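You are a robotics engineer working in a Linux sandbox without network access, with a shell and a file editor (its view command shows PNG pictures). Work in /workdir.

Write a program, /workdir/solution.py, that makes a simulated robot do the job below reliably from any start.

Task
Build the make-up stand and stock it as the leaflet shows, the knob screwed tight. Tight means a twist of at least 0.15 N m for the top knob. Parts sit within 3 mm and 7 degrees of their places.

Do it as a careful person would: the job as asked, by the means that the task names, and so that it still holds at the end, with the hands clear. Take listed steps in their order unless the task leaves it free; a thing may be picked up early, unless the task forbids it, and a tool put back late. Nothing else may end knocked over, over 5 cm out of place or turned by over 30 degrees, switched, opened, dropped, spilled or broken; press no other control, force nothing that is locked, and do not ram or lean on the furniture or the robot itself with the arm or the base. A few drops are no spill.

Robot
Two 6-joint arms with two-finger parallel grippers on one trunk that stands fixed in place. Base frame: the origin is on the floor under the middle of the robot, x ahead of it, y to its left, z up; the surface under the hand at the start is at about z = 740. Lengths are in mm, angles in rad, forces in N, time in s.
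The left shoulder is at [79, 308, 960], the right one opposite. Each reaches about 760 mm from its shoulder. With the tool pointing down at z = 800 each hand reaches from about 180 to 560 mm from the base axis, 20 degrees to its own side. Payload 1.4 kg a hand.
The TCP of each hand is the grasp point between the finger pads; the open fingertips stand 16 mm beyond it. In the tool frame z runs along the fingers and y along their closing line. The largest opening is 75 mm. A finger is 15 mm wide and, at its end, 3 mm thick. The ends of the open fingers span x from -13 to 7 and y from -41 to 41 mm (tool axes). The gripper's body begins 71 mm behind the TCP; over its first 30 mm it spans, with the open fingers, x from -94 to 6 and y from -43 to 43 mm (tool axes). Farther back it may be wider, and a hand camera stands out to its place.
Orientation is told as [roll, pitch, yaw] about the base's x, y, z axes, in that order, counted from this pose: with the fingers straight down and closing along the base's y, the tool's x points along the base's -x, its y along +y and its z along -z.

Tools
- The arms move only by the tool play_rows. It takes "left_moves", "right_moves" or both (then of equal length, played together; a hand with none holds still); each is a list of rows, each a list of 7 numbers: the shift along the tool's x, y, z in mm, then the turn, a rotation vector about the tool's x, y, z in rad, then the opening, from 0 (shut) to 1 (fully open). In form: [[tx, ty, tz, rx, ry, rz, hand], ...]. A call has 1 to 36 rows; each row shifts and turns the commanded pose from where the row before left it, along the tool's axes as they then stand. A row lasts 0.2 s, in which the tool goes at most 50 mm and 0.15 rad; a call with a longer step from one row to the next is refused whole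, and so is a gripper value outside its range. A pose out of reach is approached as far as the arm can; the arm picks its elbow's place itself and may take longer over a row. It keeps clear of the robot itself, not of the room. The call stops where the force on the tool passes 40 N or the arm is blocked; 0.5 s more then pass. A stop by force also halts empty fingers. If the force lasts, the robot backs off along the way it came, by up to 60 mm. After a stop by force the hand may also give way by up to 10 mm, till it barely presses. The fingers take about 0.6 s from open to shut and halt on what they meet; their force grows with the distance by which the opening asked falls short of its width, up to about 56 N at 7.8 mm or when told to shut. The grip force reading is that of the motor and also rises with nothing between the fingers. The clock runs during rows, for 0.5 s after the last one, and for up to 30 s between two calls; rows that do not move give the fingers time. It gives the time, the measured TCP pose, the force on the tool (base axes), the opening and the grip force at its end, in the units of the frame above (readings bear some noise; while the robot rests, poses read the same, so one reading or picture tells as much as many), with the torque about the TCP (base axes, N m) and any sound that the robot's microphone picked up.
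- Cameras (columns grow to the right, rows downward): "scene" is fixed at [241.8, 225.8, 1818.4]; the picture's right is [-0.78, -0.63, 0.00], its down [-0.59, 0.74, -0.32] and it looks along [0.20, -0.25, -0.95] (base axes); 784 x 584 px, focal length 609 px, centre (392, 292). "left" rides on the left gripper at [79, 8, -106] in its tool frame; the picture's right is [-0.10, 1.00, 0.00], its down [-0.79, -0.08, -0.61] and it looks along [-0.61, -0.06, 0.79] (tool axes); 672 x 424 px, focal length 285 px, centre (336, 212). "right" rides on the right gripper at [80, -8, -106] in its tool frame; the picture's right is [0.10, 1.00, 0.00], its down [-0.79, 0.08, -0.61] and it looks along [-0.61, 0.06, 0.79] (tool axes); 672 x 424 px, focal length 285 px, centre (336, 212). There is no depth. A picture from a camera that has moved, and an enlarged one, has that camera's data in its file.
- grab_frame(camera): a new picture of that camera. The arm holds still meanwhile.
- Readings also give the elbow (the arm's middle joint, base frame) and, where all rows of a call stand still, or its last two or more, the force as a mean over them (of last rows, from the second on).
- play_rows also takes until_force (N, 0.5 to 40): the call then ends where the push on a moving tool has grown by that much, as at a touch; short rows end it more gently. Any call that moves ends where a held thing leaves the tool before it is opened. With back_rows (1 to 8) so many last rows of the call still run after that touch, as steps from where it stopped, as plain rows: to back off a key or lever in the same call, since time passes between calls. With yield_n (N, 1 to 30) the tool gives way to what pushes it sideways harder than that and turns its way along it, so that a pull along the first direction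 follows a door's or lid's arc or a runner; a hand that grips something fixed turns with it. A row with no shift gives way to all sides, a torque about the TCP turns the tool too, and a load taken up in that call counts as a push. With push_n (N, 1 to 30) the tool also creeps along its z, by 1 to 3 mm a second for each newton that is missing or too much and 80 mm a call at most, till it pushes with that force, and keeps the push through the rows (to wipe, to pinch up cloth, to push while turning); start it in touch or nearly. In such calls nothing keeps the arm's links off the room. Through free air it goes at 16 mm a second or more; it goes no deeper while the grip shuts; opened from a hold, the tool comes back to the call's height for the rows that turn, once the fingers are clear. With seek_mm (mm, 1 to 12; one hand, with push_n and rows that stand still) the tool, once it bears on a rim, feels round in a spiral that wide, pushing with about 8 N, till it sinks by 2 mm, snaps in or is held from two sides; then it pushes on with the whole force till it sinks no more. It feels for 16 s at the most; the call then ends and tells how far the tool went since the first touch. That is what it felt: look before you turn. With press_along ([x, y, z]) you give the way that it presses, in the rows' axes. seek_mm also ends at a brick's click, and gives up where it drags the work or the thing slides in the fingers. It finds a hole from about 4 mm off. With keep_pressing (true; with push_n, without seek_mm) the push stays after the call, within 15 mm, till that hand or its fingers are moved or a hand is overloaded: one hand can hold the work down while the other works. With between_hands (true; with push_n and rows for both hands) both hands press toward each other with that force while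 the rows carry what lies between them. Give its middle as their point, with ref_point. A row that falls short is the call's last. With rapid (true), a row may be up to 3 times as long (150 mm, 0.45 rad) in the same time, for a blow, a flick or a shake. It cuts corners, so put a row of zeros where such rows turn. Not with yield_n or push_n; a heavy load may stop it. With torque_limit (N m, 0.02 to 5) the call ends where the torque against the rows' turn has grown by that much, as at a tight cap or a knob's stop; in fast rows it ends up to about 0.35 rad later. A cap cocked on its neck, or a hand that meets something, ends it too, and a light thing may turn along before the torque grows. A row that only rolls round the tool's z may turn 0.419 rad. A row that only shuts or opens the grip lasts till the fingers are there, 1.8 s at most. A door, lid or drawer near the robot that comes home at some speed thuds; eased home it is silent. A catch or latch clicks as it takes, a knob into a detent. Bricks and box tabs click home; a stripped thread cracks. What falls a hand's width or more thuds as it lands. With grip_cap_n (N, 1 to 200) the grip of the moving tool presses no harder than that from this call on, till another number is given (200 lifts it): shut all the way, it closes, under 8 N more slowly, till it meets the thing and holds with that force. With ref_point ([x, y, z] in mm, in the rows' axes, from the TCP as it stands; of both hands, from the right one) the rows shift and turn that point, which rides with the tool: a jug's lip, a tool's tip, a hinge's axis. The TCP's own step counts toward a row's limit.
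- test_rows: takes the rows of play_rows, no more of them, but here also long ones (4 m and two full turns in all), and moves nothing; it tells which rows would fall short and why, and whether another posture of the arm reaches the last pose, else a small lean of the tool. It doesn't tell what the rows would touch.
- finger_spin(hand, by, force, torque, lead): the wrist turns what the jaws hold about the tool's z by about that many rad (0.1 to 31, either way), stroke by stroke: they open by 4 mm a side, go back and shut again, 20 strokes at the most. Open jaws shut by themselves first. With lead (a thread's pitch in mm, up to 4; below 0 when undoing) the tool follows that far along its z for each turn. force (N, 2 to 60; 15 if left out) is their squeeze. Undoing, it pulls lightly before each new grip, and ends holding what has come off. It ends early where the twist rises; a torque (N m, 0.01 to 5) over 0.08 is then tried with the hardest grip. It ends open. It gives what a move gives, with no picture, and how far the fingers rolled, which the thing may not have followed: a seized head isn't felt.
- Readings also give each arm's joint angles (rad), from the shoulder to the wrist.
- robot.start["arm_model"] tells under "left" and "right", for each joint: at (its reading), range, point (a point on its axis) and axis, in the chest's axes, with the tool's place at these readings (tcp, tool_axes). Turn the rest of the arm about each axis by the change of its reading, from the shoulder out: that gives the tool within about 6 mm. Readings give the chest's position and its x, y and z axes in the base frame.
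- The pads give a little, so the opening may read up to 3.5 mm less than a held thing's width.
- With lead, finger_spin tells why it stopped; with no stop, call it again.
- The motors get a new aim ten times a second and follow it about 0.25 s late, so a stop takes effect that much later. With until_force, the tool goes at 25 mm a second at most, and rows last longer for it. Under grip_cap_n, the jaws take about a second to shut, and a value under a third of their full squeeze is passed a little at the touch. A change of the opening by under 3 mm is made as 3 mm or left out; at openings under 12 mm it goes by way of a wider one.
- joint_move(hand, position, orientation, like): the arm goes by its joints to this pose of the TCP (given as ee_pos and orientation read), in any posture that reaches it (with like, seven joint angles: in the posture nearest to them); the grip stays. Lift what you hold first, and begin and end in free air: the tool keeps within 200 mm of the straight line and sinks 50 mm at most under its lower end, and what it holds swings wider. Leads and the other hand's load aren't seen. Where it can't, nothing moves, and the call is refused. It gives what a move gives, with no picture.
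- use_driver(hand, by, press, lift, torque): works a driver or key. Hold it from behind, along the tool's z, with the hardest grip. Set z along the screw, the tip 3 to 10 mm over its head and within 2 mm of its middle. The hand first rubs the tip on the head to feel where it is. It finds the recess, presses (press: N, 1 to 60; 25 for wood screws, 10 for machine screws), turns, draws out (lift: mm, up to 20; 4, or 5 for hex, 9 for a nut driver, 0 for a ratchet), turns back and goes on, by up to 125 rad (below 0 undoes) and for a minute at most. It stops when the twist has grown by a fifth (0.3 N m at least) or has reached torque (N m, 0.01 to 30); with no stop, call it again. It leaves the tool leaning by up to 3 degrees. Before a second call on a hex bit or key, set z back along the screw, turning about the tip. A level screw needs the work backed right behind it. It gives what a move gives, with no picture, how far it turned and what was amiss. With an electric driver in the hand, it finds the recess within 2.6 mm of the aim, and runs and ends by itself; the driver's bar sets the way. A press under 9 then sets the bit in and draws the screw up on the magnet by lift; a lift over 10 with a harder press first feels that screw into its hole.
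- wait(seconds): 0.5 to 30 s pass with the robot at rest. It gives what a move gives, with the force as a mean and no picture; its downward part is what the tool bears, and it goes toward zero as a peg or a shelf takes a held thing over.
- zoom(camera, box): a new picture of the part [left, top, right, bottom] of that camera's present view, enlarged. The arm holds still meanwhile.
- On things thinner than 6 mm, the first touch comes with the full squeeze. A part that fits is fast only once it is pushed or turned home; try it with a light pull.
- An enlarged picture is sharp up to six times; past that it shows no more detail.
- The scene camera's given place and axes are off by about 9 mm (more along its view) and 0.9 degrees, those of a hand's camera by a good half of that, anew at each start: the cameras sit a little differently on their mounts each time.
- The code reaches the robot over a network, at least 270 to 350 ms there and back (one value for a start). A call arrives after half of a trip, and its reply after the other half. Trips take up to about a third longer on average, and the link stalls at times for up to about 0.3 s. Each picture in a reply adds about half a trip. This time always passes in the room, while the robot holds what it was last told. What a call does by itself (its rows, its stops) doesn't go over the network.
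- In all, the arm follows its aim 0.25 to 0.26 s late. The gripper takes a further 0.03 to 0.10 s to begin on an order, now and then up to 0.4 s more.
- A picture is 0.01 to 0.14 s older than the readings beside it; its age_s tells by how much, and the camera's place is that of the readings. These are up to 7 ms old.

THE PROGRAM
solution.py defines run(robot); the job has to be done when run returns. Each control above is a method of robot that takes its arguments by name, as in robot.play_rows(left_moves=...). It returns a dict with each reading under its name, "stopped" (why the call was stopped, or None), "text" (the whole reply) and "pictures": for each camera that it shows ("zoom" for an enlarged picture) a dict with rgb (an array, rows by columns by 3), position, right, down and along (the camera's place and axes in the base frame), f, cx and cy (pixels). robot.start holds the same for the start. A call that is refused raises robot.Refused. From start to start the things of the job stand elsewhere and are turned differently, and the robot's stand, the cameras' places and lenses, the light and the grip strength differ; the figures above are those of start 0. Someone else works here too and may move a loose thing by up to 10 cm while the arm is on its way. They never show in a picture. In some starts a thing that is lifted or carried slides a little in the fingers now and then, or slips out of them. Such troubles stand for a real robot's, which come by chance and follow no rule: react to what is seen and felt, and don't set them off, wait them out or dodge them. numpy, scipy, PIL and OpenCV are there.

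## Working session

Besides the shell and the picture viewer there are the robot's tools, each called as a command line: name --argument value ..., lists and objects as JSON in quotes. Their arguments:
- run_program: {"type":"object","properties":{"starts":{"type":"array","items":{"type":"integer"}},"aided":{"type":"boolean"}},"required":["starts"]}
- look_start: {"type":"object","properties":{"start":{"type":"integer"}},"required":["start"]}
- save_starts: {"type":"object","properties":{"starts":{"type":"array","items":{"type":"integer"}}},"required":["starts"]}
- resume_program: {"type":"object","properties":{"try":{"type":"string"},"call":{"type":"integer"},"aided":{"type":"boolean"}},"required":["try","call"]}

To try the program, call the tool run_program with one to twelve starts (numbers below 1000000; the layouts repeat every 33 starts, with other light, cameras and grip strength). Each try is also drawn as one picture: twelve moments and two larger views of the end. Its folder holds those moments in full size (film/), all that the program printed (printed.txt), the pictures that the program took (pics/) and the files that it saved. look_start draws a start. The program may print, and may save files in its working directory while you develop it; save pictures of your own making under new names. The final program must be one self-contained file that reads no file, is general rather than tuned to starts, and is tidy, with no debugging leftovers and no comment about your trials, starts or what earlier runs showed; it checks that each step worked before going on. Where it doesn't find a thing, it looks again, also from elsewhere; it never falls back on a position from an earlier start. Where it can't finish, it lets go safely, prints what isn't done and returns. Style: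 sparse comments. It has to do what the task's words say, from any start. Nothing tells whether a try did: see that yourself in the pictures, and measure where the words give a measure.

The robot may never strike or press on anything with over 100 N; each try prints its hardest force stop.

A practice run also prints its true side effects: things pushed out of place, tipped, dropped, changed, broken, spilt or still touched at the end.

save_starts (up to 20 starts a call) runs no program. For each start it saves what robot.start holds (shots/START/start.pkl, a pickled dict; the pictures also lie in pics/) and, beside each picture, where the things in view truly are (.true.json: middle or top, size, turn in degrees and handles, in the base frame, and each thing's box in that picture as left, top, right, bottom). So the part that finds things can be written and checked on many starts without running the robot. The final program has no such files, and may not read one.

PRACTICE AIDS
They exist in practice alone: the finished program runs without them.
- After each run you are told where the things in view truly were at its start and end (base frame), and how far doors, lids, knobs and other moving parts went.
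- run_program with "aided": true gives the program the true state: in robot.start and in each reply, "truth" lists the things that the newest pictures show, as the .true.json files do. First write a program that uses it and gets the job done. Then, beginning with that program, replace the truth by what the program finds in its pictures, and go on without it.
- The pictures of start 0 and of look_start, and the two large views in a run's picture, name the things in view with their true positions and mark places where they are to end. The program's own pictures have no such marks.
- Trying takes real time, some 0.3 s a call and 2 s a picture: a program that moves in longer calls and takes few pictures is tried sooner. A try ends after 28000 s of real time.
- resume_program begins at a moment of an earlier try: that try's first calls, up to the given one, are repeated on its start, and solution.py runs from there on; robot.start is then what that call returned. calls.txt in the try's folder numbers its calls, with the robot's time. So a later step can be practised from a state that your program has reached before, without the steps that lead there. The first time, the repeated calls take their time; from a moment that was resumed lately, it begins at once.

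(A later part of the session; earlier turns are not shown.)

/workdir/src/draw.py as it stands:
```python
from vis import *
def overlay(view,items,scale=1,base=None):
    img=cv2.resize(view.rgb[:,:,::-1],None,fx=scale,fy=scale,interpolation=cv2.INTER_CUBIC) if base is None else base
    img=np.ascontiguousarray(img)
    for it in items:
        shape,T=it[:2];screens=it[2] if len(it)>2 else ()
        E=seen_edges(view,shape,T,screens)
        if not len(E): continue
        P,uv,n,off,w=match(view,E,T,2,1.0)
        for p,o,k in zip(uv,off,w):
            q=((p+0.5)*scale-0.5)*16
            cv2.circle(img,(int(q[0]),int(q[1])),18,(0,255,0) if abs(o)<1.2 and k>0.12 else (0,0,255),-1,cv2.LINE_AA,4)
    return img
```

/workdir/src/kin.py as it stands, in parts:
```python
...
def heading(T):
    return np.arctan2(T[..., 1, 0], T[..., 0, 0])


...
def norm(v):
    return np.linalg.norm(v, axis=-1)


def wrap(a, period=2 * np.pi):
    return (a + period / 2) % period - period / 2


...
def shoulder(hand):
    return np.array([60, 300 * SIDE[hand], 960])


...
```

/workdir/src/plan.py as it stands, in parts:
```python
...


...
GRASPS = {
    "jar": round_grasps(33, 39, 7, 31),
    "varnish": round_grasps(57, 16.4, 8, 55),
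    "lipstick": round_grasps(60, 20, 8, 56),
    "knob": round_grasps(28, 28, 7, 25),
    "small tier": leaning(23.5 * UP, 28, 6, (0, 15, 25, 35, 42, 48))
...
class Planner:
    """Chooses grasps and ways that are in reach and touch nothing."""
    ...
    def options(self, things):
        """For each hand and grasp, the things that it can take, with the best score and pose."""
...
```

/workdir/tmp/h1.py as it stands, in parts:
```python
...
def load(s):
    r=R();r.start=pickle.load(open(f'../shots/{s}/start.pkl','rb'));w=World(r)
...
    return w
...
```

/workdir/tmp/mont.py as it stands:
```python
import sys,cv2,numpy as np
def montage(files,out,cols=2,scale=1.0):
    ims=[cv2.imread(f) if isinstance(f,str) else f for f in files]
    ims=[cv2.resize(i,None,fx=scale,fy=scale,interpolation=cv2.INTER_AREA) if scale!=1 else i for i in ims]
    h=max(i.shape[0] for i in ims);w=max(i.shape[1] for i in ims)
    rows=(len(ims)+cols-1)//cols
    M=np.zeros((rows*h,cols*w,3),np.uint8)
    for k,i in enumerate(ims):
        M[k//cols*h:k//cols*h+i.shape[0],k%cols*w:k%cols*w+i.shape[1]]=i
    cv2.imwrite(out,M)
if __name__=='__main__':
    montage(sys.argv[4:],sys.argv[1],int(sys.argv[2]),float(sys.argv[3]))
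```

```bash
cd /workdir/src; cat plan.py arm.py job.py rig.py
```

```text
from world import *

# T is the tool's pose in the thing's frame; the fingers open by spare on each side, and by half of it to let go.
Grasp = namedtuple("Grasp", "T width spare merit")
# T is the thing's final pose in the parent; it enters from mouth above that.
Seat = namedtuple("Seat", "parent T mouth")
Move = namedtuple("Move", "score thing seat hand grasp pick")

ROOMY = 40.0
BACK = 50.0
LIFT = 28.0
HOVER = 15.0
EASY = 24.0


def leaning(at, width, spare, leans, yaw=0.0, merit=0.0, short=0.0):
    return [Grasp(backed(pose(tool_axes(yaw, lean * DEG), at), short), width, spare, merit - (lean / 25) ** 2) for lean in leans]


def round_grasps(z, width, spare, tip):
    """The last ones hold with the fingertips alone, to reach farthest."""
    return leaning(z * UP, width, spare, (0, 15, 25, 34, 42, 49)) + leaning(tip * UP, width, spare, (50, 54, 57), merit=-5, short=9)


def backed(T, way):
    return T @ pose(None, np.multiply.outer(way, -UP))


GRASPS = {
    "jar": round_grasps(33, 39, 7, 31),
    "varnish": round_grasps(57, 16.4, 8, 55),
    "lipstick": round_grasps(60, 20, 8, 56),
    "knob": round_grasps(28, 28, 7, 25),
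    "small tier": leaning(23.5 * UP, 28, 6, (0, 15, 25, 35, 42, 48))
    + [g for a in (-30, 30) for g in leaning(23.5 * UP, 38, 5, (40, 48), a * DEG, -12)],
    "large tier": [g for a in (-21 * DEG, 21 * DEG) for side in (-1, 1)
                   for g in leaning(rz(a) @ (86, 0, 23), 4, 6, (0, 15, 25, 33, 40), a + side * QUARTER)],
    "panel": [g for x in (-14, 0, 14) for g in leaning((x, 0, 63), 5, 7, (0, 15, 28, 40), merit=-abs(x) / 20)]
    + [g for z, short in ((68, 0), (65, 6)) for g in leaning(z * UP, 69, 3, (20, 30, 38, 46), QUARTER, -3, short)],
    "base": leaning(111 * UP, 12, 6, (10, 22, 32, 42)),
}


def seats(world, kind):
    def four(parent, radius, first, mouth):
        return [Seat(world.one(parent), pose(rz(first + k * QUARTER)) @ pose(None, (radius, 0, 4)), mouth) for k in range(4)]

    if kind in ("large tier", "small tier", "knob"):
        z = {"large tier": 12, "small tier": 92, "knob": 118}[kind]
        return [Seat(world.one("base"), pose(None, z * UP), 132 - z)]
    return four(*{"panel": ("large tier", 48.5, 0, 16.5), "jar": ("large tier", 56, QUARTER / 2, 5),
                  "varnish": ("small tier", 53, 0, 13.5), "lipstick": ("small tier", 53, QUARTER / 2, 13.5)}[kind])


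def seat_pose(seat):
    return seat.parent.pose() @ seat.T if seat.parent else seat.T


def turns(shape):
    """The turns after which a shape is the same."""
    return pose(rz(np.arange(0, 2 * np.pi - 0.01, shape.period or 12 * DEG)))


def between(q0, q1, step=0.03):
    return np.linspace(q0, q1, int(np.abs(q1 - q0).max() / step) + 2)


def glide(A, B, count):
    """Poses on the level from A to B."""
    t = np.linspace(0, 1, count)
    return pose(rz(t * wrap(heading(B) - heading(A))) @ A[:3, :3], A[:3, 3] + np.outer(t, B[:3, 3] - A[:3, 3]))


def travel(T):
    """The way between successive poses, with a turn counted by the sweep of the hand."""
    x = offset(T[:-1], T[1:])
    return np.maximum(norm(x[:, :3]), 320 * norm(x[:, 3:]))


HAND_BALLS = np.array([(0, 0, -10, 35), (-45, 0, -75, 65), (87, 0, -115, 25)], float)
TRUNK = Shape()
TRUNK.box((10, 0, 840), (125, 425, 55))
TRUNK.tube(60, 800, 1900, at=(-40, 0))


def reach(name, stations):
    """Scores rows of poses by how easily the arm takes all of them."""
    q, margin = solve(name, stations)
    margin, twist = margin.min(0), (q[0, ..., 4] - QUARTER) ** 2 + 0.6 * q[0, ..., 5] ** 2
    return q, np.where(margin > 0.025, 20 - 0.3 / np.maximum(margin, 0.025) - twist, -np.inf)


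def worth_of(score):
    return score + np.where(score > EASY, 100, 50)


def pairings(worth, seat_count):
    """Each way to give the things seats, as keys of worth."""
    things = list({thing: 0 for thing, _ in worth})
    return [[pair for pair in zip(things, order) if pair in worth]
            for order in permutations(range(max(seat_count, len(things))), len(things))]


class Planner:
    """Chooses grasps and ways that are in reach and touch nothing."""

    def __init__(self, world):
        self.world, self.ground = world, None

    def gaps(self, pts, radii, skip):
        """Clearance of balls, given for several postures, from the table and the things."""
        gaps = pts[..., 2] - TABLE - radii
        centres = pts.mean(1)
        span = norm(pts - centres[:, None]).max() + radii.max() + ROOMY
        for t in self.world.things:
            if t not in skip and not t.lost:
                rows = np.flatnonzero(norm(centres - t.middle()) < t.size() + span)
                i, k = np.nonzero(((pts[rows] - t.middle()) ** 2).sum(-1) < (t.size() + radii + ROOMY) ** 2)
                if len(i):
                    i = rows[i]
                    gaps[i, k] = np.minimum(gaps[i, k], t.shape.distance(apply(inv(t.pose()), pts[i, k])) - radii[k])
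        return np.minimum(gaps.min(1), ROOMY)

    def hand_room(self, T, gap, skip, load=None):
        grip = gripper_balls(gap) if load is None else np.vstack([gripper_balls(gap), np.c_[load, np.zeros(len(load))]])
        return self.gaps(apply(T, grip[:, :3]), grip[:, 3] + np.clip(-grip[:, 2] / 25 - 0.6, 0, 2), skip)

    def room(self, name, q, gap, skip=(), load=None):
        """Clearance of the arm, and of the points that it carries, at each posture."""
        frames = forward(name, q)
        pts, radii = link_balls(frames)
        least = np.minimum(self.hand_room(frames[-1], gap, skip, load), self.gaps(pts[:, 9:], radii[9:] + 4, skip))
        pts = np.concatenate([pts[:, 9:], apply(frames[-1], HAND_BALLS[:, :3])], 1)
        radii = np.r_[radii[9:], HAND_BALLS[:, 3]]
        trunk = TRUNK.distance(pts.reshape(-1, 3)).reshape(len(q), -1)
        return np.minimum(least, (np.minimum(trunk, 700 - np.abs(pts[..., 1])) - radii).min(1))

    def rate(self, name, T, lifts, gap, width, skip):
        """Scores grasp poses by the reach and the clearance on the way back along the fingers and straight up.

        Without a hand's name only the gripper's clearance counts."""
        stations = np.array([backed(T, b) for b in (0, 14, 30, BACK)] + [raised(T, h) for h in lifts])
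        q, score = reach(name, stations) if name else (None, np.zeros(len(T)))
        clear = np.where(score > -np.inf, ROOMY, 0.0)
        for k, S in enumerate(stations):
            ok, opening = clear > 1.5, gap if k < 4 else width
            if ok.any():
                room = self.room(name, q[k, ok], opening, skip) if name and k == 0 else self.hand_room(S[ok], opening, skip)
                clear[ok] = np.minimum(clear[ok], room)
        return np.where(clear > 1.5, score - 14 / np.maximum(clear, 1.5), -np.inf)

    def picks(self, thing, name, grasp):
        T = thing.pose() @ turns(thing.shape) @ grasp.T
        return T, self.rate(name, T, (LIFT,), grasp.width + 2 * grasp.spare, grasp.width, [thing])

    def places(self, thing, name, grasp, seat, skip=()):
        T = seat_pose(seat) @ turns(thing.shape) @ grasp.T
        lifts = np.r_[np.arange(12, seat.mouth + 6, 25), seat.mouth + HOVER]
        return T, self.rate(name, T, lifts, grasp.width + grasp.spare, grasp.width, [thing, *skip])

    def options(self, things):
        """For each hand and grasp, the things that it can take, with the best score and pose."""
        found = {}
        for thing in things:
            for name in SIDE:
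                for k, grasp in enumerate(GRASPS[thing.kind]):
                    T, score = self.picks(thing, name, grasp)
                    if score.max() > -np.inf:
                        found.setdefault((name, k), []).append((thing, score.max() + grasp.merit, T[score.argmax()]))
        return found

    def moves(self, options, free):
        """The best pairing of things with seats, as far as it can be done now."""
        best = {}
        for (name, k), takes in options.items():
            grasp = GRASPS[takes[0][0].kind][k]
            for n, seat in enumerate(free):
                ease = self.places(takes[0][0], name, grasp, seat)[1].max()
                for thing, score, T in takes:
                    if score + ease > best.get((thing, n), (-np.inf,))[0]:
                        best[thing, n] = Move(score + ease, thing, seat, name, grasp, T)
        return max(([best[pair] for pair in way] for way in pairings(best, len(free))),
                   key=lambda moves: sum(worth_of(m.score) for m in moves))

    def mark_ground(self):
        """The table is known to reach at least as far as things stand on it."""
        feet = [apply(t.pose(), t.shape.skin)[:, :2] for t in self.world.things if t.kind != "leaflet"]
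        self.ground = cv2.convexHull(np.float32(np.vstack(feet)))

    def spots(self, inset, step):
        grid = np.mgrid[260:700:step, -520:521:step, TABLE:TABLE + 1].reshape(3, -1).T
        return grid[[cv2.pointPolygonTest(self.ground, (x, y), True) > inset for x, y, _ in grid]]

    def openness(self, pts, skip):
        """How far points on the table are from the things, on the level."""
        room = [t.shape.distance(apply(inv(t.pose()), pts + 9 * UP)) if t.kind in ("leaflet", "rack", "panel")
                else norm((pts - t.middle())[:, :2]) - t.shape.bounds[0] for t in self.world.things if t not in skip and not t.lost]
        return np.min(room, 0)

    def stand_move(self, options, free, least):
        """A shift and turn of the stand after which most of the things can be put in."""
        base = self.world.one("base")
        W, parts = base.pose(), [t for t in self.world.things if t.rides(base)]
        loose, radius = [t for t in self.world.things if t not in parts], max(t.shape.bounds[0] for t in parts)
        here = W[:3, 3]
        need = min(self.openness(here[None], parts)[0] - 1, radius + 14)
        spots = [here] + [p for p in self.spots(45, 25) if 20 < norm(p - here) < 190 and abs(p[1]) < 130
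                          and self.openness(np.linspace(here, p, 8), parts).min() > need
                          and self.openness(p[None], parts)[0] > 100]
        goals = np.array([pose(rz(heading(W) + a * DEG), p) for p in spots for a in range(-90, 91, 15)])
        worth = {}
        for (name, k), takes in options.items():
            for n, seat in enumerate(free):
                T, score = self.places(takes[0][0], None, GRASPS[takes[0][0].kind][k], seat, loose)
                ok = score > -np.inf
                if ok.any():
                    T = (goals @ inv(W))[:, None] @ T[ok][::1 + ok.sum() // 8]
                    ease = reach(name, np.array([T, raised(T, seat.mouth + HOVER + 12)]))[1].max(1) + score.max()
                    for thing, take, _ in takes:
                        worth[thing, n] = np.maximum(worth.get((thing, n), 0), worth_of(ease + take))
        value = np.max([sum((worth[pair] for pair in way), np.zeros(len(goals))) for way in pairings(worth, len(free))], 0)
        shift, turn = norm(goals[:, :3, 3] - here), np.abs(wrap(heading(goals) - heading(W)))
        value -= shift / 80 + turn + norm(goals[:, :2, 3] - (400, 0)) / 25
        handles = [(name, grasp, T, score + grasp.merit) for name in SIDE for grasp in GRASPS["base"]
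                   for T, score in zip(*self.picks(base, name, grasp)) if score > -np.inf]
        tries = 0
        for g in np.argsort(-value):
            if value[g] < 30 or tries > 8:
                return None
            steps = glide(W, goals[g], 6) @ inv(W)
            rated = [(score + reach(name, raised(steps @ T, 15)[::-1, None])[1][0], name, grasp, T) for name, grasp, T, score in handles]
            score, name, grasp, T = max(rated, key=lambda r: r[0], default=(-np.inf,) * 4)
            if score > 20 and self.room(name, solve(name, steps @ T)[0], 24, parts).min() > 10:
                tries += 1
                base.T = goals[g]
                helps = self.moves(options, free)
                base.T = W
                if any(m.score > least for m in helps):
                    return Move(score, base, Seat(None, goals[g], 0), name, grasp, T)

    def relay(self, options, free, least):
        """Puts a thing down where it can be taken better, or by the other hand."""
        for thing in {t: 0 for takes in options.values() for t, _, _ in takes}:
            spots, home = self.spots(thing.shape.bounds[0], 30), thing.T
            clear = self.openness(spots, [thing]) - thing.shape.bounds[0]
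            mine = {key: [take for take in takes if take[0] is thing] for key, takes in options.items()}
            mine = {key: takes for key, takes in mine.items() if takes}
            for name in SIDE:
                far = norm((spots - shoulder(name))[:, :2])
                ranks = np.argsort(np.abs(far - 440) + np.abs(spots[:, 1]) / 2 - 2 * np.minimum(clear, 60))
                for p in spots[[k for k in ranks if clear[k] > 18][:8]]:
                    spot = Seat(None, pose(rz(heading(thing.pose())), p), 0)
                    there = self.moves(mine, [spot])
                    if there:
                        thing.T = spot.T
                        onward = self.moves(self.options([thing]), free)
                        thing.T = home
                        if onward and onward[0].score > least:
                            return there[0]

    def next_move(self, things, free):
        """The move to make next: into a seat if that is easy, else one that makes it so."""
        options = self.options(things)
        moves = self.moves(options, free)
        easy = [m for m in moves if m.score > EASY]
        if easy:
            return min(easy, key=lambda m: m.score)
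        best = max(moves, key=lambda m: m.score, default=None)
        least = best.score + 4 if best else -np.inf
        stand_free = self.world.one("small tier").seat is None
        return (stand_free and self.stand_move(options, free, least)
                or things[0].kind != "panel" and self.relay(options, free, least) or best)

    def cost(self, name, q, gap, skip, load, floor):
        clear = self.room(name, q, gap, skip, load)
        if clear.min() < floor:
            return np.inf
        return travel(forward(name, q)[-1]) @ (1 + (np.maximum(ROOMY - clear[1:], 0) / (np.maximum(clear[1:], 0) + 4)) ** 2)

    def route(self, name, q0, q1, gap, skip=(), load=None):
        """Postures from q0 to q1, over two high points; None if there is no way."""
        floor = min(6.0, self.room(name, np.array([q0, q1]), gap, skip, load).min() - 1)
        legs = []
        for q in (q0, q1):
            T = forward(name, q)[-1]
            out = (T[:3, 3] - shoulder(name)) * (1, 1, 0)
            shifts = [h * UP - pull * out / norm(out) for h in (0, 35, 75, 125, 190) for pull in (0, 0.35 * h + 10, h + 50)]
            vias, margin = solve(name, pose(None, shifts) @ T)
            vias[0], margin[0] = q, 1
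            legs.append([(self.cost(name, between(q, v), gap, skip, load, floor), v) for v in vias[margin > 0.02]])
        pairs = [(c0 + c1, travel(forward(name, between(a, b, 0.2))[-1]).sum(), a, b) for c0, a in legs[0] for c1, b in legs[1]]
        best, way = np.inf, None
        for ends, length, a, b in sorted(pairs, key=lambda p: p[0] + p[1]):
            if ends + length >= best:
                break
            total = ends + self.cost(name, between(a, b, 0.04), gap, skip, load, floor)
            if total < best:
                best, way = total, np.vstack([between(q0, a), between(a, b), between(b, q1)])
        return way
from plan import *


class Trouble(Exception):
    pass


class Arm:
    """Moves one arm by rows; poses given to it are where the fingers are truly to be."""

    def __init__(self, world, name):
        self.world, self.robot, self.name, self.hand = world, world.robot, name, world.hands[name]
        self.told, self.synced = self.hand.read, False
        self.gap, self.lead = 75.0, np.zeros(6)

    def pose(self):
        return self.hand.tool.pose()

    def command(self, T):
        joints = self.hand.joints
        q = solve(self.name, T @ inv(self.hand.tool.within(joints)[0]))[0]
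        q = 2 * q - joints.true(q) + self.lead
        q[2] = max(q[2], CRANK + 0.06)
        return forward(self.name, np.clip(q, LOW + 0.005, HIGH - 0.005))[-1]

    def trim(self):
        """Makes up from now on for what the joints lag behind their command."""
        self.lead = np.clip(solve(self.name, self.told)[0] - self.hand.joints.q, -0.06, 0.06)

    def sync(self):
        """After a stop the commanded pose is known only roughly; this sets it anew."""
        if not self.synced:
            yaw, pitch, roll = Rot.from_matrix(self.told[:3, :3] @ DOWN).as_euler("ZYX")
            like = np.insert(self.hand.joints.q, 2, 0).tolist()
            try:
                self.world.note(self.robot.joint_move(hand=self.name, position=self.told[:3, 3].tolist(),
                                                      orientation=[roll, pitch, yaw], like=like))
                self.synced = True
            except self.robot.Refused:
                pass

    def play(self, steps, **options):
        for k in range(0, len(steps), 36):
            rows = np.c_[steps[k:k + 36], np.full(len(steps[k:k + 36]), self.gap / 75)]
            reply = self.robot.play_rows(**{self.name + "_moves": rows.tolist()}, **options)
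            self.world.note(reply)
            for row in rows:
                self.told = nudge(self.told, row[:6])
            if reply["stopped"] or options:
                self.told, self.synced = self.hand.read, False
                if not options:
                    raise Trouble(reply["stopped"])
        return reply

    def slide(self, *targets, pace=10.0, still=0, **options):
        """Goes straight from target to target, by at most pace mm a row."""
        poses = [self.told]
        for T in targets:
            A, B = poses[-1], self.command(T)
            x = offset(A, B)
            n = int(travel(np.array([A, B]))[0] / pace) + 1
            poses += list(nudge(A, np.outer(np.arange(1, n + 1) / n, x)))
        poses = np.array(poses + poses[-1:] * still)
        return self.play(offset(poses[:-1], poses[1:]), **options)

    def follow(self, way, clear):
        """Goes through postures, slowly where there is little room and toward the end."""
        steps = travel(forward(self.name, way)[-1]) + 1e-6
        left = np.cumsum(steps[::-1])[::-1]
        ticks = np.r_[0, np.cumsum(steps / np.clip(np.minimum(clear[1:] + 6, 14 + left / 3), 10, 42))]
        at = np.linspace(0, ticks[-1], int(ticks[-1]) + 2)[1:]
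        self.slide(*forward(self.name, np.array([np.interp(at, ticks, q) for q in way.T]).T)[-1], pace=47, still=1)

    def grip(self, gap):
        self.gap = float(np.clip(gap, 0, 75))
        return self.play(np.zeros((1, 6)))
from arm import *

ORDER = ["large tier", "panel", "jar", "small tier", "knob", "varnish", "lipstick"]


class Job:
    def __init__(self, robot):
        self.world = World(robot)
        self.plan = Planner(self.world)
        self.arms = {name: Arm(self.world, name) for name in SIDE}
        self.rests = {name: self.resting_places(name) for name in SIDE}
        self.busy = set(SIDE)

    def say(self, *words):
        print(*words)

    def resting_places(self, name):
        """Poses beside the table, first those that hide least of it from the fixed camera."""
        eye, s = self.world.eyes["scene"].pose()[:3, 3], SIDE[name]
        rays = np.mgrid[300:760:50, -500:501:50, 770:771].reshape(3, -1).T - eye
        rays /= norm(rays)[:, None]

        def hidden(T):
            pts, radii = link_balls(forward(name, solve(name, T)[0]))
            along = rays @ (pts - eye).T
            return (((pts - eye) ** 2).sum(1) - along ** 2 < (radii + 10) ** 2).any(1).sum()

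        return sorted((pose(tool_axes(s * a, 0), shoulder(name) + rz(s * a) @ (r, 0, 30))
                       for r in (230, 280) for a in np.array([45, 65, 85, 105]) * DEG if r * np.sin(a) < 265), key=hidden)

    def held(self, arm):
        return [t for t in self.world.things if t.rides(arm.hand.tool)]

    def go(self, arm, T, gap=None):
        """Takes the hand through free air to T, with the other one out of the way."""
        for name in self.busy - {arm.name}:
            self.park(self.arms[name])
        self.busy.add(arm.name)
        self.fly(arm, T, gap)

    def fly(self, arm, T, gap=None):
        arm.sync()
        held = self.held(arm)
        load = np.vstack([apply(t.within(arm.hand.tool)[0], t.shape.skin) for t in held]) if held else None
        widest = round(max(arm.hand.gap, gap or 0))
        goal, margin = solve(arm.name, T)
        way = self.plan.route(arm.name, solve(arm.name, arm.pose())[0], goal, widest, held, load) if margin > 0 else None
        if way is None:
            raise Trouble("no free way")
        arm.lead = np.zeros(6)
        arm.gap = arm.gap if gap is None else float(np.clip(gap, 0, 75))
        arm.follow(way, self.plan.room(arm.name, way, widest, held, load))

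    def park(self, arm):
        self.fly(arm, self.rests[arm.name][0])
        self.busy.discard(arm.name)

    def overlook(self, name, point, height):
        """Looks at a point with the hand's camera, from this far above it; gives the picture."""
        arm, out = self.arms[name], (point - shoulder(name)) * (1, 1, 0)
        for lean in np.array([15, 28, 40, 50]) * DEG:
            T = pose(tool_axes(np.arctan2(out[1], out[0]), lean))
            eye = point + height * (UP - np.tan(lean + 0.38) * out / norm(out))
            T[:3, 3] = eye - (T @ arm.hand.eye.T)[:3, 3]
            q, margin = solve(name, T)
            if margin > 0.1 and self.plan.room(name, q[None], 12)[0] > 35:
                self.go(arm, T, 12)
                return self.world.picture(name)

    def survey(self):
        world = self.world
        for arm in self.arms.values():
            self.park(arm)
        world.scan_table()
        for name, kind in (("left", "large tier"), ("right", "small tier")):
            for point, height in ((world.one(kind).middle(), 300), (world.one("base").middle(), 200)):
                view = self.overlook(name, point, height)
                if view:
                    world.look(view)
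                    world.discover([(view, (230, -620), (830, 620))])
"""Development only: logging around the job."""
import pickle,os,time,traceback
import job as J
from job import *
from draw import overlay
np.set_printoptions(precision=1,suppress=True,linewidth=200)
NM={'jar':'night cream jar','varnish':'nail varnish bottle','lipstick':'navy lipstick','panel':'divider panel'}
F=[None];ST={'calls':0,'pics':0,'t':0,'truth':[]}
def log(*a):
    if F[0] is None: F[0]=open('log.txt','w')
    print(*a,file=F[0],flush=True)
class Proxy:
    def __init__(s,robot): s.r=robot;s.start=robot.start;s.Refused=robot.Refused
    def __getstate__(s): return {}
    def __getattr__(s,name):
        if name.startswith('__'): raise AttributeError(name)
        def call(**kw):
            ST['calls']+=1
            try: r=getattr(s.r,name)(**kw)
            except s.Refused as e: log('REFUSED',name,str(e)[:300]);raise
            ST['t']=r.get('time_s',ST['t'])
            if r.get('truth'): ST['truth']=r['truth']
            if name in('grab_frame','zoom'):
                ST['pics']+=1;ST['pic']=list(r['pictures'].values())[0]
            else:
                h=kw.get('hand') or('left' if 'left_moves' in kw else 'right');o={k:np.round(v,2) for k,v in kw.items() if not k.endswith('moves') and name!='joint_move' and k!='hand'}
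                log(f"  c{ST['calls']} t{r['time_s']:.0f} {name[:4]} {h[0]} n{len(kw.get(h+'_moves',()))}",np.array(r[h+'_ee_pos']),'F',np.array(r[h+'_ft_force']),'gap',r[h+'_finger_gap'],r[h+'_finger_force'],o or '',r['stopped'] or '',*[l for l in r['text'].split('\n') if not l.startswith(('time_s','left_','right_','chest','truth','stopped'))])
            return r
        return call
class TWorld(World):
    def view(s,camera,pic):
        v=super().view(camera,pic);v.items=[];v.notes=[];v.n=ST['pics'];v.cam=camera
        os.makedirs('snap',exist_ok=True);keep=s.lenses
        s.lenses={k:type('L',(),{})and None for k in keep}
        pickle.dump((s,camera,{k:x for k,x in pic.items()},v.white,v.grey),open(f'snap/{v.n:03d}.pkl','wb'));s.lenses=keep
        return v
    def trace(s,view,thing,*a):
        if isinstance(thing,str):
            q,tint,score,T=a
            if q>.42 and tint>.3: view.notes.append(f"?{thing[:3]}:{q:.2f}/{tint:.1f}/{score:.2f}")
            return
        shape,T,S,f,screens=a
        if f.count>=15:
            view.items.append((shape,f.T,screens));d=(view.eye.pose()[:3,:3]@(f.T-T)[:3,3])
            view.notes.append(f"{thing.kind[:3]}{'*' if isinstance(thing.parent,Frame) and not isinstance(thing.parent,Thing) else ''}:{f.quality:.2f}/{f.count}/s{surprise(offset(T,f.T),S):.0f}/d{norm(d):.1f}")
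    def flush(s,view):
        if view.notes:
            log(f'  p{view.n}',view.cam,f'f{view.f:.0f}',' '.join(view.notes));view.notes=[]
        im=overlay(view,view.items);im[view.mask>0]=im[view.mask>0]//4*3;os.makedirs('ov',exist_ok=True);cv2.imwrite(f'ov/{view.n:03d}.jpg',im)
    def look(s,view,things=None):
        r=super().look(view,things);s.flush(view);return r
    def discover(s,patches,*a):
        super().discover(patches,*a)
        for v,_,_ in patches: s.flush(v)
J.World=TWorld
def truth_of(thing):
    tr=ST['truth'];tr=tr['things'] if isinstance(tr,dict) else tr
    c=[x for x in tr if x['name']==NM.get(thing.kind,thing.kind)]
    return min(c,key=lambda x:norm(np.array(x['centre'])-thing.middle())) if c else None
class TJob(Job):
    def say(s,*w): log('##',f"c{ST['calls']} t{ST['t']:.0f}",*w)
def start(robot,body):
    t=time.time();j=TJob(Proxy(robot))
    try: body(j)
    except Exception: log(traceback.format_exc());print(traceback.format_exc()[-600:])
    for h in j.world.hands.values(): log(h.name,np.degrees(h.joints.x[:9]),h.tool.parent.T[:3,3])
    pickle.dump([(t.kind,t.pose()) for t in j.world.things],open('lay.pkl','wb'))
    print('missing',j.world.missing(),'real %.0f'%(time.time()-t),ST['calls'],ST['pics'])
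```

```bash
cd /workdir; cat tmp/h1.py; echo ----; cat tmp/h2.py; echo ----; cat tmp/fake.py; echo; cat tmp/o1.txt tmp/o2.txt; cat solution.py; cat src/draw.py; nproc; free -g
```

```text
import sys;sys.path.insert(0,'/workdir/src');sys.path.insert(0,'/workdir/tmp')
from plan import *
import os,pickle,json,time
np.set_printoptions(precision=1,suppress=True,linewidth=170)
class R: pass
def load(s):
    r=R();r.start=pickle.load(open(f'../shots/{s}/start.pkl','rb'));w=World(r)
    for k,T in pickle.load(open(f'lay{s}.pkl','rb')): w.things.append(Thing(w.filter,k,None,T,np.zeros(6)))
    return w
if __name__=='__main__':
  for s in map(int,sys.argv[1:]):
    w=load(s);p=Planner(w);p.mark_ground();t=time.time();o=[]
    for kind in('large tier','panel','jar','small tier','knob','varnish','lipstick')[:int(os.environ.get('K',7))]:
        free=seats(w,kind);todo=w.all(kind);oo=[]
        while todo:
            m=p.next_move(todo,free) if len(oo)<12 else None
            if m and m.seat.parent is None:
                W=m.thing.T;m.thing.T=m.seat.T
                oo.append(f"S[{m.hand[0]}{(m.seat.T-W)[:2,3].round()}{np.degrees(wrap(heading(m.seat.T)-heading(W))):.0f}]" if m.thing.kind=='base' else f"R[{m.hand[0]}{np.degrees(np.pi-tilt(m.grasp.T)):.0f}]");continue
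            if m:
                th,seat=m.thing,m.seat
                oo.append(f"{m.hand[0]}{np.degrees(np.pi-tilt(m.grasp.T)):.0f}{'e' if m.grasp.width>60 else ''}:{m.score:.0f}")
            else:
                th,seat=todo[0],free[0];oo.append('X' if p.options([th]) else 'P')
            th.reset(seat.parent,seat.T,np.zeros(6));th.seat=seat;todo.remove(th);free=[f for f in free if f is not seat]
        o.append(' '.join(oo))
    print(s,'%.0fs'%(time.time()-t),' | '.join(o))
----
from h1 import *
from mont import montage
def top(w,tag=''):
    im=np.full((480,760,3),255,np.uint8);px=lambda p:(int(380-p[1]*.6),int(520-p[0]*.6))
    for h in SIDE:
        for r in(500,600,690): cv2.circle(im,px(shoulder(h)),int(r*.6),(220,220,220),1)
    col={'jar':(200,120,255),'varnish':(0,0,255),'lipstick':(150,0,0),'knob':(0,180,220),'panel':(0,160,0)}
    for t in w.things:
        T=t.pose()
        for B,h in t.shape.boxes: cv2.polylines(im,[cv2.convexHull(np.array([px(p) for p in apply(T@B,CUBE*h)]))],True,col.get(t.kind,(90,90,90)))
        for x,y,_,_,r,_ in t.shape.tubes: cv2.circle(im,px(apply(T,(x,y,0))),int(r*.6),col.get(t.kind,(90,90,90)))
    cv2.putText(im,tag,(10,20),0,.6,(0,0,0));return im
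if __name__=='__main__':
  ims=[]
  for s in map(int,sys.argv[1:]):
    w=load(s);p=Planner(w);ims.append(top(w,str(s)))
    for th in w.things:
        if th.kind in GRASPS and not p.options([th]): print(s,th.kind,th.T[:2,3],[round(norm((th.T[:3,3]-shoulder(h))[:2])) for h in SIDE])
  montage(ims,'a.png',2)
----
import sys;sys.path.insert(0,'/workdir/src');sys.path.insert(0,'/workdir')
import os;os.makedirs('/workdir/tmp/fk',exist_ok=True);os.chdir('/workdir/tmp/fk')
from kin import *
import pickle,cv2,solution
class Fake:
    class Refused(Exception): pass
    def __init__(s,n):
        s.start=pickle.load(open(f'/workdir/shots/{n}/start.pkl','rb'));s.r={k:v for k,v in s.start.items() if k!='pictures'};s.r.update(stopped=None,text='')
        s.T={h:read_pose(s.start,h) for h in SIDE}
    def play_rows(s,**kw):
        for h in SIDE:
            for row in kw.get(h+'_moves',[]):
                assert norm(row[:3])<=50 and norm(row[3:6])<=.15,row
                s.T[h]=nudge(s.T[h],row[:6]);s.r[h+'_finger_gap']=row[6]*75
            s.r[h+'_ee_pos']=s.T[h][:3,3].tolist();s.r[h+'_orientation']=Rot.from_matrix(s.T[h][:3,:3]@DOWN).as_euler('ZYX')[::-1].tolist()
        return dict(s.r)
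    def joint_move(s,**kw): return dict(s.r)
    def grab_frame(s,camera): return {'pictures':{camera:s.start['pictures'][camera]}}
    def zoom(s,camera,box):
        p=dict(s.start['pictures'][camera]);H,W=p['rgb'].shape[:2];l,t,r,b=box;k=W/(r-l)
        p['rgb']=cv2.resize(p['rgb'][t:b,l:r],None,fx=k,fy=k);p['f']*=k;p['cx']=(p['cx']-l)*k;p['cy']=(p['cy']-t)*k
        return {'pictures':{'zoom':p}}
solution.run(Fake(int(sys.argv[1])))

0 11s l15:35 | l40:26 l28:32 l28:32 l28:34 | l42:32 r42:33 S[r[-21.  26.]90] l0:30 l42:33 | r25:33 | r25:35
1 6s l15:35 | l28:34 l28:34 l28:34 l28:35 | l0:29 r42:32 l49:33 S[r[-102.  -42.]60] l0:32 | r25:33 | r15:36
2 9s r40:34 | l40:30 l28:33 S[r[-19. 138.]0] l28:32 l28:33 | l49:28 r49:32 l42:33 S[l[-25.   0.]-60] r49:32 | r25:34 | r49:30
3 7s l25:34 | l28:32 l28:35 S[l[0. 0.]-90] l28:33 X | r49:30 l49:33 S[r[-78.  20.]90] l0:30 l49:33 | r25:33 | r34:34
4 8s r33:34 | l28:32 S[r[-33.  73.]45] l15:33 X X | l49:30 r42:32 l49:33 S[l[-75.  50.]45] l0:32 | r35:33 | P
5 6s l25:35 | l28:33 l28:34 l28:35 X | l0:31 l42:32 S[l[0. 0.]90] l49:33 S[l[0. 0.]60] l42:31 | r48:26 | l49:32
6 11s l15:35 | l15:33 l15:34 l15:35 l15:36 | l0:32 r49:32 l49:33 S[l[0. 0.]-60] r49:32 | r35:34 | r42:34
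8 8s l15:36 | l15:34 l15:34 l0:35 l15:35 | r0:29 l42:31 l0:31 r42:33 | r25:33 | r42:34
14 10s l15:35 | l28:34 l15:34 l15:34 l15:35 | l0:29 l49:32 r42:33 S[l[0. 0.]-60] r42:30 | r35:34 | r34:35
9 10s l25:35 | l28:30 l28:31 l15:33 l15:35 | l42:31 r49:32 S[r[-26.  52.]90] l0:29 l42:33 | r35:32 | r25:35
10 5s l15:35 | l28:34 l15:34 X X | r49:28 l42:31 l49:32 S[l[-58. -64.]15] l0:32 | r25:34 | r49:32
11 8s l25:35 | l28:30 l28:31 l15:34 l15:35 | r0:31 l42:32 r42:33 S[r[-40.  58.]45] l49:31 | r15:35 | r15:36
13 7s l15:35 | l15:34 l15:35 l15:36 l15:36 | r0:31 l42:31 l0:32 l0:32 | r15:34 | r15:36
15 10s l15:35 | l28:34 l15:35 l15:36 X | l0:31 l0:32 l42:33 S[l[-40.   7.]-60] l0:32 | R[r40] r35:29 | r34:35
17 12s l25:35 | l28:32 l28:33 l15:33 l15:35 | l49:31 r0:31 r49:32 R[r25] S[r[-16.  39.]60] l42:32 | r15:34 | r34:35
18 9s l25:35 | l28:31 l28:32 l28:35 X | r49:31 l42:32 S[l[0. 0.]-90] r49:30 S[l[0. 0.]-90] l49:29 | r48:25 | r42:33
19 8s l25:35 | l28:33 l15:33 l15:34 l15:35 | l0:27 l42:32 r49:33 S[l[-22. -21.]-90] l49:29 | r35:33 | r25:34
import sys;sys.path.insert(0,'/workdir/src')
from rig import *
def run(robot): start(robot,lambda j:j.survey())
from vis import *
def overlay(view,items,scale=1,base=None):
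    img=cv2.resize(view.rgb[:,:,::-1],None,fx=scale,fy=scale,interpolation=cv2.INTER_CUBIC) if base is None else base
    img=np.ascontiguousarray(img)
    for it in items:
        shape,T=it[:2];screens=it[2] if len(it)>2 else ()
        E=seen_edges(view,shape,T,screens)
        if not len(E): continue
        P,uv,n,off,w=match(view,E,T,2,1.0)
        for p,o,k in zip(uv,off,w):
            q=((p+0.5)*scale-0.5)*16
            cv2.circle(img,(int(q[0]),int(q[1])),18,(0,255,0) if abs(o)<1.2 and k>0.12 else (0,0,255),-1,cv2.LINE_AA,4)
    return img
2
               total        used        free      shared  buff/cache   available
Mem:               3           0           3           0           0           3
Swap:              0           0           0
```

View /workdir/start0/pics/000_scene.png

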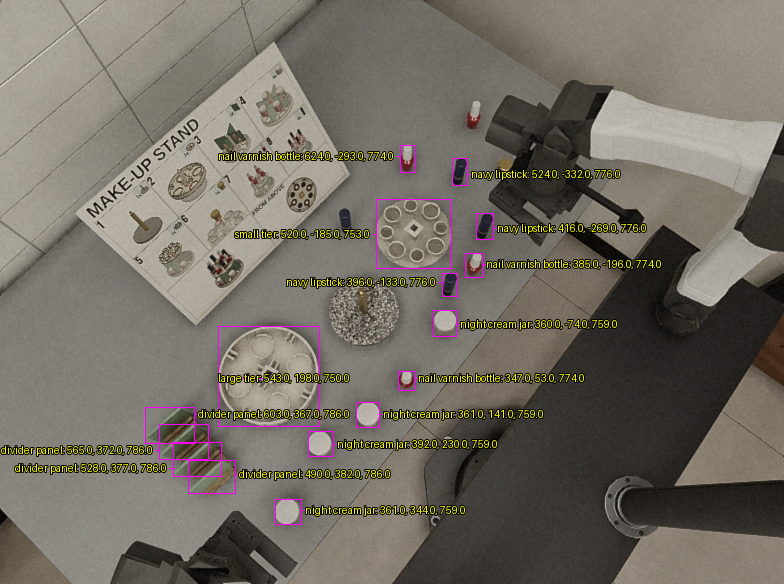

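```bash
cd /workdir/tmp; rm -f a.png; OMP_NUM_THREADS=1 python h2.py 3 4 5 10 15 18; cat > h3.py <<'E'
from h1 import *
for s in (3,4,5,10,15,18):
    w=load(s);p=Planner(w)
    for th in w.all('panel'):
        d=th.T[:3,3]-shoulder('left');a=np.degrees(wrap(heading(th.T)-np.arctan2(d[1],d[0]),np.pi))
        o=p.options([th])
        print(s,th.T[:2,3],round(norm(d[:2])),'rel %.0f'%a,[(k[1],round(v[0][1])) for k,v in o.items()])
E
OMP_NUM_THREADS=1 python h3.py
```

```text
4 knob [ 774.5 -367.7] [978, 718]
5 jar [652.9 517.6] [632, 1010]
3 [616.9 349.7] 559 rel 75 [(13, 14), (14, 13), (15, 12), (16, 8), (17, 14), (18, 13), (19, 12)]
3 [579.5 356.1] 523 rel 74 [(1, 8), (2, 14), (3, 13), (6, 14), (7, 13), (10, 14), (11, 13), (12, 15), (13, 14), (14, 13), (15, 12), (16, 15), (17, 14), (18, 13), (19, 12)]
3 [542.  362.4] 486 rel 73 [(0, 15), (1, 16), (2, 15), (3, 13), (4, 16), (5, 17), (6, 16), (7, 14), (8, 15), (9, 16), (10, 15), (11, 14), (12, 15), (13, 14), (14, 13), (15, 12), (16, 15), (17, 14), (18, 13), (19, 12)]
3 [504.5 368.6] 450 rel 72 [(0, 17), (1, 16), (2, 15), (3, 14), (4, 17), (5, 17), (6, 16), (7, 14), (8, 17), (9, 17), (10, 15), (11, 14), (12, 15), (13, 14), (14, 14), (15, 12), (16, 15), (17, 15), (18, 14), (19, 13)]
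4 [607.7 322.2] 548 rel 89 [(12, 14), (13, 14), (14, 13), (15, 12), (16, 14), (17, 14), (18, 13), (19, 12)]
4 [569.8 321.3] 510 rel 89 [(12, 15), (13, 15), (14, 14), (15, 12), (16, 15), (17, 14), (18, 13), (19, 12)]
4 [531.8 320.5] 472 rel 89 [(0, 16), (1, 15), (2, 13), (4, 17), (5, 16), (6, 14), (7, 7), (8, 16), (9, 15), (10, 14), (11, 10), (12, 15), (13, 15), (14, 14), (15, 12), (16, 15), (17, 15), (18, 13), (19, 12)]
4 [493.8 319.7] 434 rel 89 [(0, 16), (1, 16), (2, 14), (3, 10), (4, 17), (5, 17), (6, 15), (7, 12), (8, 17), (9, 16), (10, 14), (11, 12), (12, 15), (13, 15), (14, 14), (15, 12), (16, 15), (17, 15), (18, 14), (19, 13)]
5 [591.2 485.9] 563 rel 69 [(13, 14), (14, 13), (15, 12), (17, 14), (18, 13), (19, 12)]
5 [553.2 487.3] 528 rel 67 [(1, 11), (2, 15), (3, 14), (6, 15), (7, 14), (8, 9), (10, 14), (11, 14), (12, 14), (13, 14), (14, 13), (15, 12), (16, 15), (17, 14), (18, 13), (19, 12)]
5 [515.2 488.7] 493 rel 65 [(0, 12), (1, 16), (2, 15), (3, 14), (4, 13), (5, 17), (6, 16), (7, 15), (8, 13), (9, 16), (10, 16), (11, 14), (12, 15), (13, 14), (14, 13), (15, 12), (16, 15), (17, 14), (18, 13), (19, 12)]
5 [477.2 491.5] 459 rel 63 [(0, 17), (1, 17), (2, 16), (3, 14), (4, 17), (5, 17), (6, 16), (7, 15), (8, 16), (9, 17), (10, 16), (11, 14), (12, 15), (13, 14), (14, 14), (15, 12), (16, 15), (17, 14), (18, 14), (19, 12)]
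10 [624.6 464.5] 588 rel 77 [(13, 13), (14, 13), (15, 12), (17, 13), (18, 13), (19, 12)]
10 [586.7 462. ] 551 rel 77 [(12, 12), (13, 14), (14, 13), (15, 12), (16, 13), (17, 14), (18, 13), (19, 12)]
10 [548.9 458.6] 514 rel 76 [(1, 13), (2, 14), (3, 13), (4, 10), (5, 13), (6, 15), (7, 13), (8, 12), (9, 9), (10, 14), (11, 13), (12, 15), (13, 14), (14, 13), (15, 12), (16, 15), (17, 14), (18, 13), (19, 12)]
10 [510.9 456.6] 477 rel 74 [(0, 16), (1, 16), (2, 15), (3, 13), (4, 16), (5, 17), (6, 16), (7, 14), (8, 16), (9, 16), (10, 15), (11, 13), (12, 15), (13, 15), (14, 14), (15, 13), (16, 15), (17, 15), (18, 14), (19, 13)]
15 [593.  447.7] 553 rel 75 [(12, 11), (13, 14), (14, 13), (15, 12), (16, 12), (17, 14), (18, 13), (19, 12)]
15 [555.  447.3] 516 rel 74 [(0, 5), (1, 14), (2, 14), (3, 13), (4, 12), (5, 14), (6, 15), (7, 14), (8, 13), (9, 10), (10, 14), (11, 13), (12, 15), (13, 14), (14, 13), (15, 12), (16, 15), (17, 14), (18, 13), (19, 12)]
15 [517.  447.3] 480 rel 73 [(0, 16), (1, 16), (2, 15), (3, 13), (4, 16), (5, 17), (6, 16), (7, 14), (8, 15), (9, 16), (10, 15), (11, 14), (12, 15), (13, 14), (14, 13), (15, 12), (16, 15), (17, 14), (18, 13), (19, 12)]
15 [479.  448.1] 444 rel 71 [(0, 17), (1, 16), (2, 15), (3, 14), (4, 17), (5, 17), (6, 16), (7, 14), (8, 17), (9, 17), (10, 15), (11, 14), (12, 15), (13, 14), (14, 14), (15, 12), (16, 15), (17, 15), (18, 14), (19, 13)]
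18 [570.1 504.1] 549 rel 77 [(12, 13), (13, 14), (14, 13), (15, 12), (16, 13), (17, 14), (18, 13), (19, 12)]
18 [532.4 499.5] 513 rel 76 [(0, 12), (1, 15), (2, 14), (3, 13), (4, 14), (5, 15), (6, 15), (7, 14), (8, 14), (9, 14), (10, 14), (11, 13), (12, 15), (13, 14), (14, 13), (15, 12), (16, 15), (17, 14), (18, 13), (19, 12)]
18 [494.9 493.4] 476 rel 75 [(0, 16), (1, 16), (2, 15), (3, 13), (4, 17), (5, 17), (6, 16), (7, 14), (8, 16), (9, 16), (10, 15), (11, 13), (12, 15), (13, 14), (14, 13), (15, 12), (16, 15), (17, 14), (18, 13), (19, 12)]
18 [457.3 487.5] 439 rel 73 [(0, 17), (1, 16), (2, 15), (3, 13), (4, 17), (5, 17), (6, 16), (7, 14), (8, 17), (9, 16), (10, 15), (11, 14), (12, 15), (13, 14), (14, 14), (15, 12), (16, 15), (17, 15), (18, 14), (19, 13)]
```

```bash
cd /workdir/tmp; cat > h3.py <<'E'
from h1 import *
L=(-60,-45,-30,0,15,28,40,50,58,65,72,80)
GRASPS['panel']=[g for x in (-18,0,18) for g in leaning((x,0,63),5,7,L)]
for s in (3,4,5,10,15,18):
    w=load(s);p=Planner(w)
    for th in w.all('panel')[:2]:
        d=th.T[:3,3]-shoulder('left');a=np.degrees(wrap(heading(th.T)-np.arctan2(d[1],d[0]),np.pi))
        o=p.options([th])
        print(s,th.T[:2,3],round(norm(d[:2])),'rel %.0f'%a,[(k[0][0],(-18,0,18)[k[1]//len(L)],L[k[1]%len(L)],round(v[0][1]-GRASPS['panel'][k[1]].merit)) for k,v in o.items()])
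E
OMP_NUM_THREADS=1 python h3.py
```

```text
3 [616.9 349.7] 559 rel 75 []
3 [579.5 356.1] 523 rel 74 [('l', -18, -60, 9), ('l', -18, -45, 14), ('l', -18, -30, 15), ('l', -18, 15, 11), ('l', -18, 28, 16), ('l', -18, 40, 16), ('l', -18, 50, 16), ('l', -18, 58, 14), ('l', 0, -60, 8), ('l', 0, -45, 15), ('l', 0, -30, 16), ('l', 0, 28, 16), ('l', 0, 40, 16), ('l', 0, 50, 15), ('l', 0, 58, 15), ('l', 0, 65, 13), ('l', 18, -45, 16), ('l', 18, -30, 16), ('l', 18, 28, 16), ('l', 18, 40, 16), ('l', 18, 50, 16), ('l', 18, 58, 15), ('l', 18, 65, 13)]
4 [607.7 322.2] 548 rel 89 []
4 [569.8 321.3] 510 rel 89 []
5 [591.2 485.9] 563 rel 69 [('l', -18, -60, 9), ('l', -18, -45, 13), ('l', -18, -30, 10), ('l', -18, 50, 14), ('l', -18, 58, 15), ('l', -18, 65, 13), ('l', 0, -60, 9), ('l', 0, -45, 14), ('l', 0, -30, 12), ('l', 0, 50, 14), ('l', 0, 58, 15), ('l', 0, 65, 13), ('l', 18, -60, 9), ('l', 18, -45, 14), ('l', 18, -30, 12), ('l', 18, 50, 14), ('l', 18, 58, 15), ('l', 18, 65, 13)]
5 [553.2 487.3] 528 rel 67 [('l', -18, -60, 12), ('l', -18, -45, 14), ('l', -18, -30, 15), ('l', -18, 15, 13), ('l', -18, 28, 17), ('l', -18, 40, 17), ('l', -18, 50, 17), ('l', -18, 58, 16), ('l', -18, 65, 14), ('l', 0, -60, 14), ('l', 0, -45, 15), ('l', 0, -30, 15), ('l', 0, 28, 17), ('l', 0, 40, 17), ('l', 0, 50, 16), ('l', 0, 58, 16), ('l', 0, 65, 14), ('l', 18, -60, 13), ('l', 18, -45, 16), ('l', 18, -30, 16), ('l', 18, 0, 11), ('l', 18, 28, 16), ('l', 18, 40, 17), ('l', 18, 50, 17), ('l', 18, 58, 16), ('l', 18, 65, 14)]
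10 [624.6 464.5] 588 rel 77 []
10 [586.7 462. ] 551 rel 77 []
15 [593.  447.7] 553 rel 75 []
15 [555.  447.3] 516 rel 74 [('l', -18, -60, 9), ('l', -18, -45, 15), ('l', -18, -30, 16), ('l', -18, 15, 15), ('l', -18, 28, 16), ('l', -18, 40, 16), ('l', -18, 50, 16), ('l', -18, 58, 15), ('l', -18, 65, 11), ('l', 0, -60, 10), ('l', 0, -45, 16), ('l', 0, -30, 16), ('l', 0, 0, 12), ('l', 0, 15, 14), ('l', 0, 28, 16), ('l', 0, 40, 16), ('l', 0, 50, 16), ('l', 0, 58, 15), ('l', 0, 65, 14), ('l', 18, -60, 9), ('l', 18, -45, 16), ('l', 18, -30, 16), ('l', 18, 0, 14), ('l', 18, 15, 9), ('l', 18, 28, 16), ('l', 18, 40, 16), ('l', 18, 50, 16), ('l', 18, 58, 15), ('l', 18, 65, 13)]
18 [570.1 504.1] 549 rel 77 []
18 [532.4 499.5] 513 rel 76 [('l', -18, -60, 13), ('l', -18, -45, 15), ('l', -18, -30, 16), ('l', -18, 0, 13), ('l', -18, 15, 16), ('l', -18, 28, 16), ('l', -18, 40, 16), ('l', -18, 50, 15), ('l', -18, 58, 13), ('l', 0, -60, 9), ('l', 0, -45, 16), ('l', 0, -30, 16), ('l', 0, 0, 14), ('l', 0, 15, 15), ('l', 0, 28, 16), ('l', 0, 40, 16), ('l', 0, 50, 15), ('l', 0, 58, 14), ('l', 0, 65, 11), ('l', 18, -45, 16), ('l', 18, -30, 16), ('l', 18, 0, 15), ('l', 18, 15, 14), ('l', 18, 28, 16), ('l', 18, 40, 16), ('l', 18, 50, 16), ('l', 18, 58, 15), ('l', 18, 65, 12)]
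```

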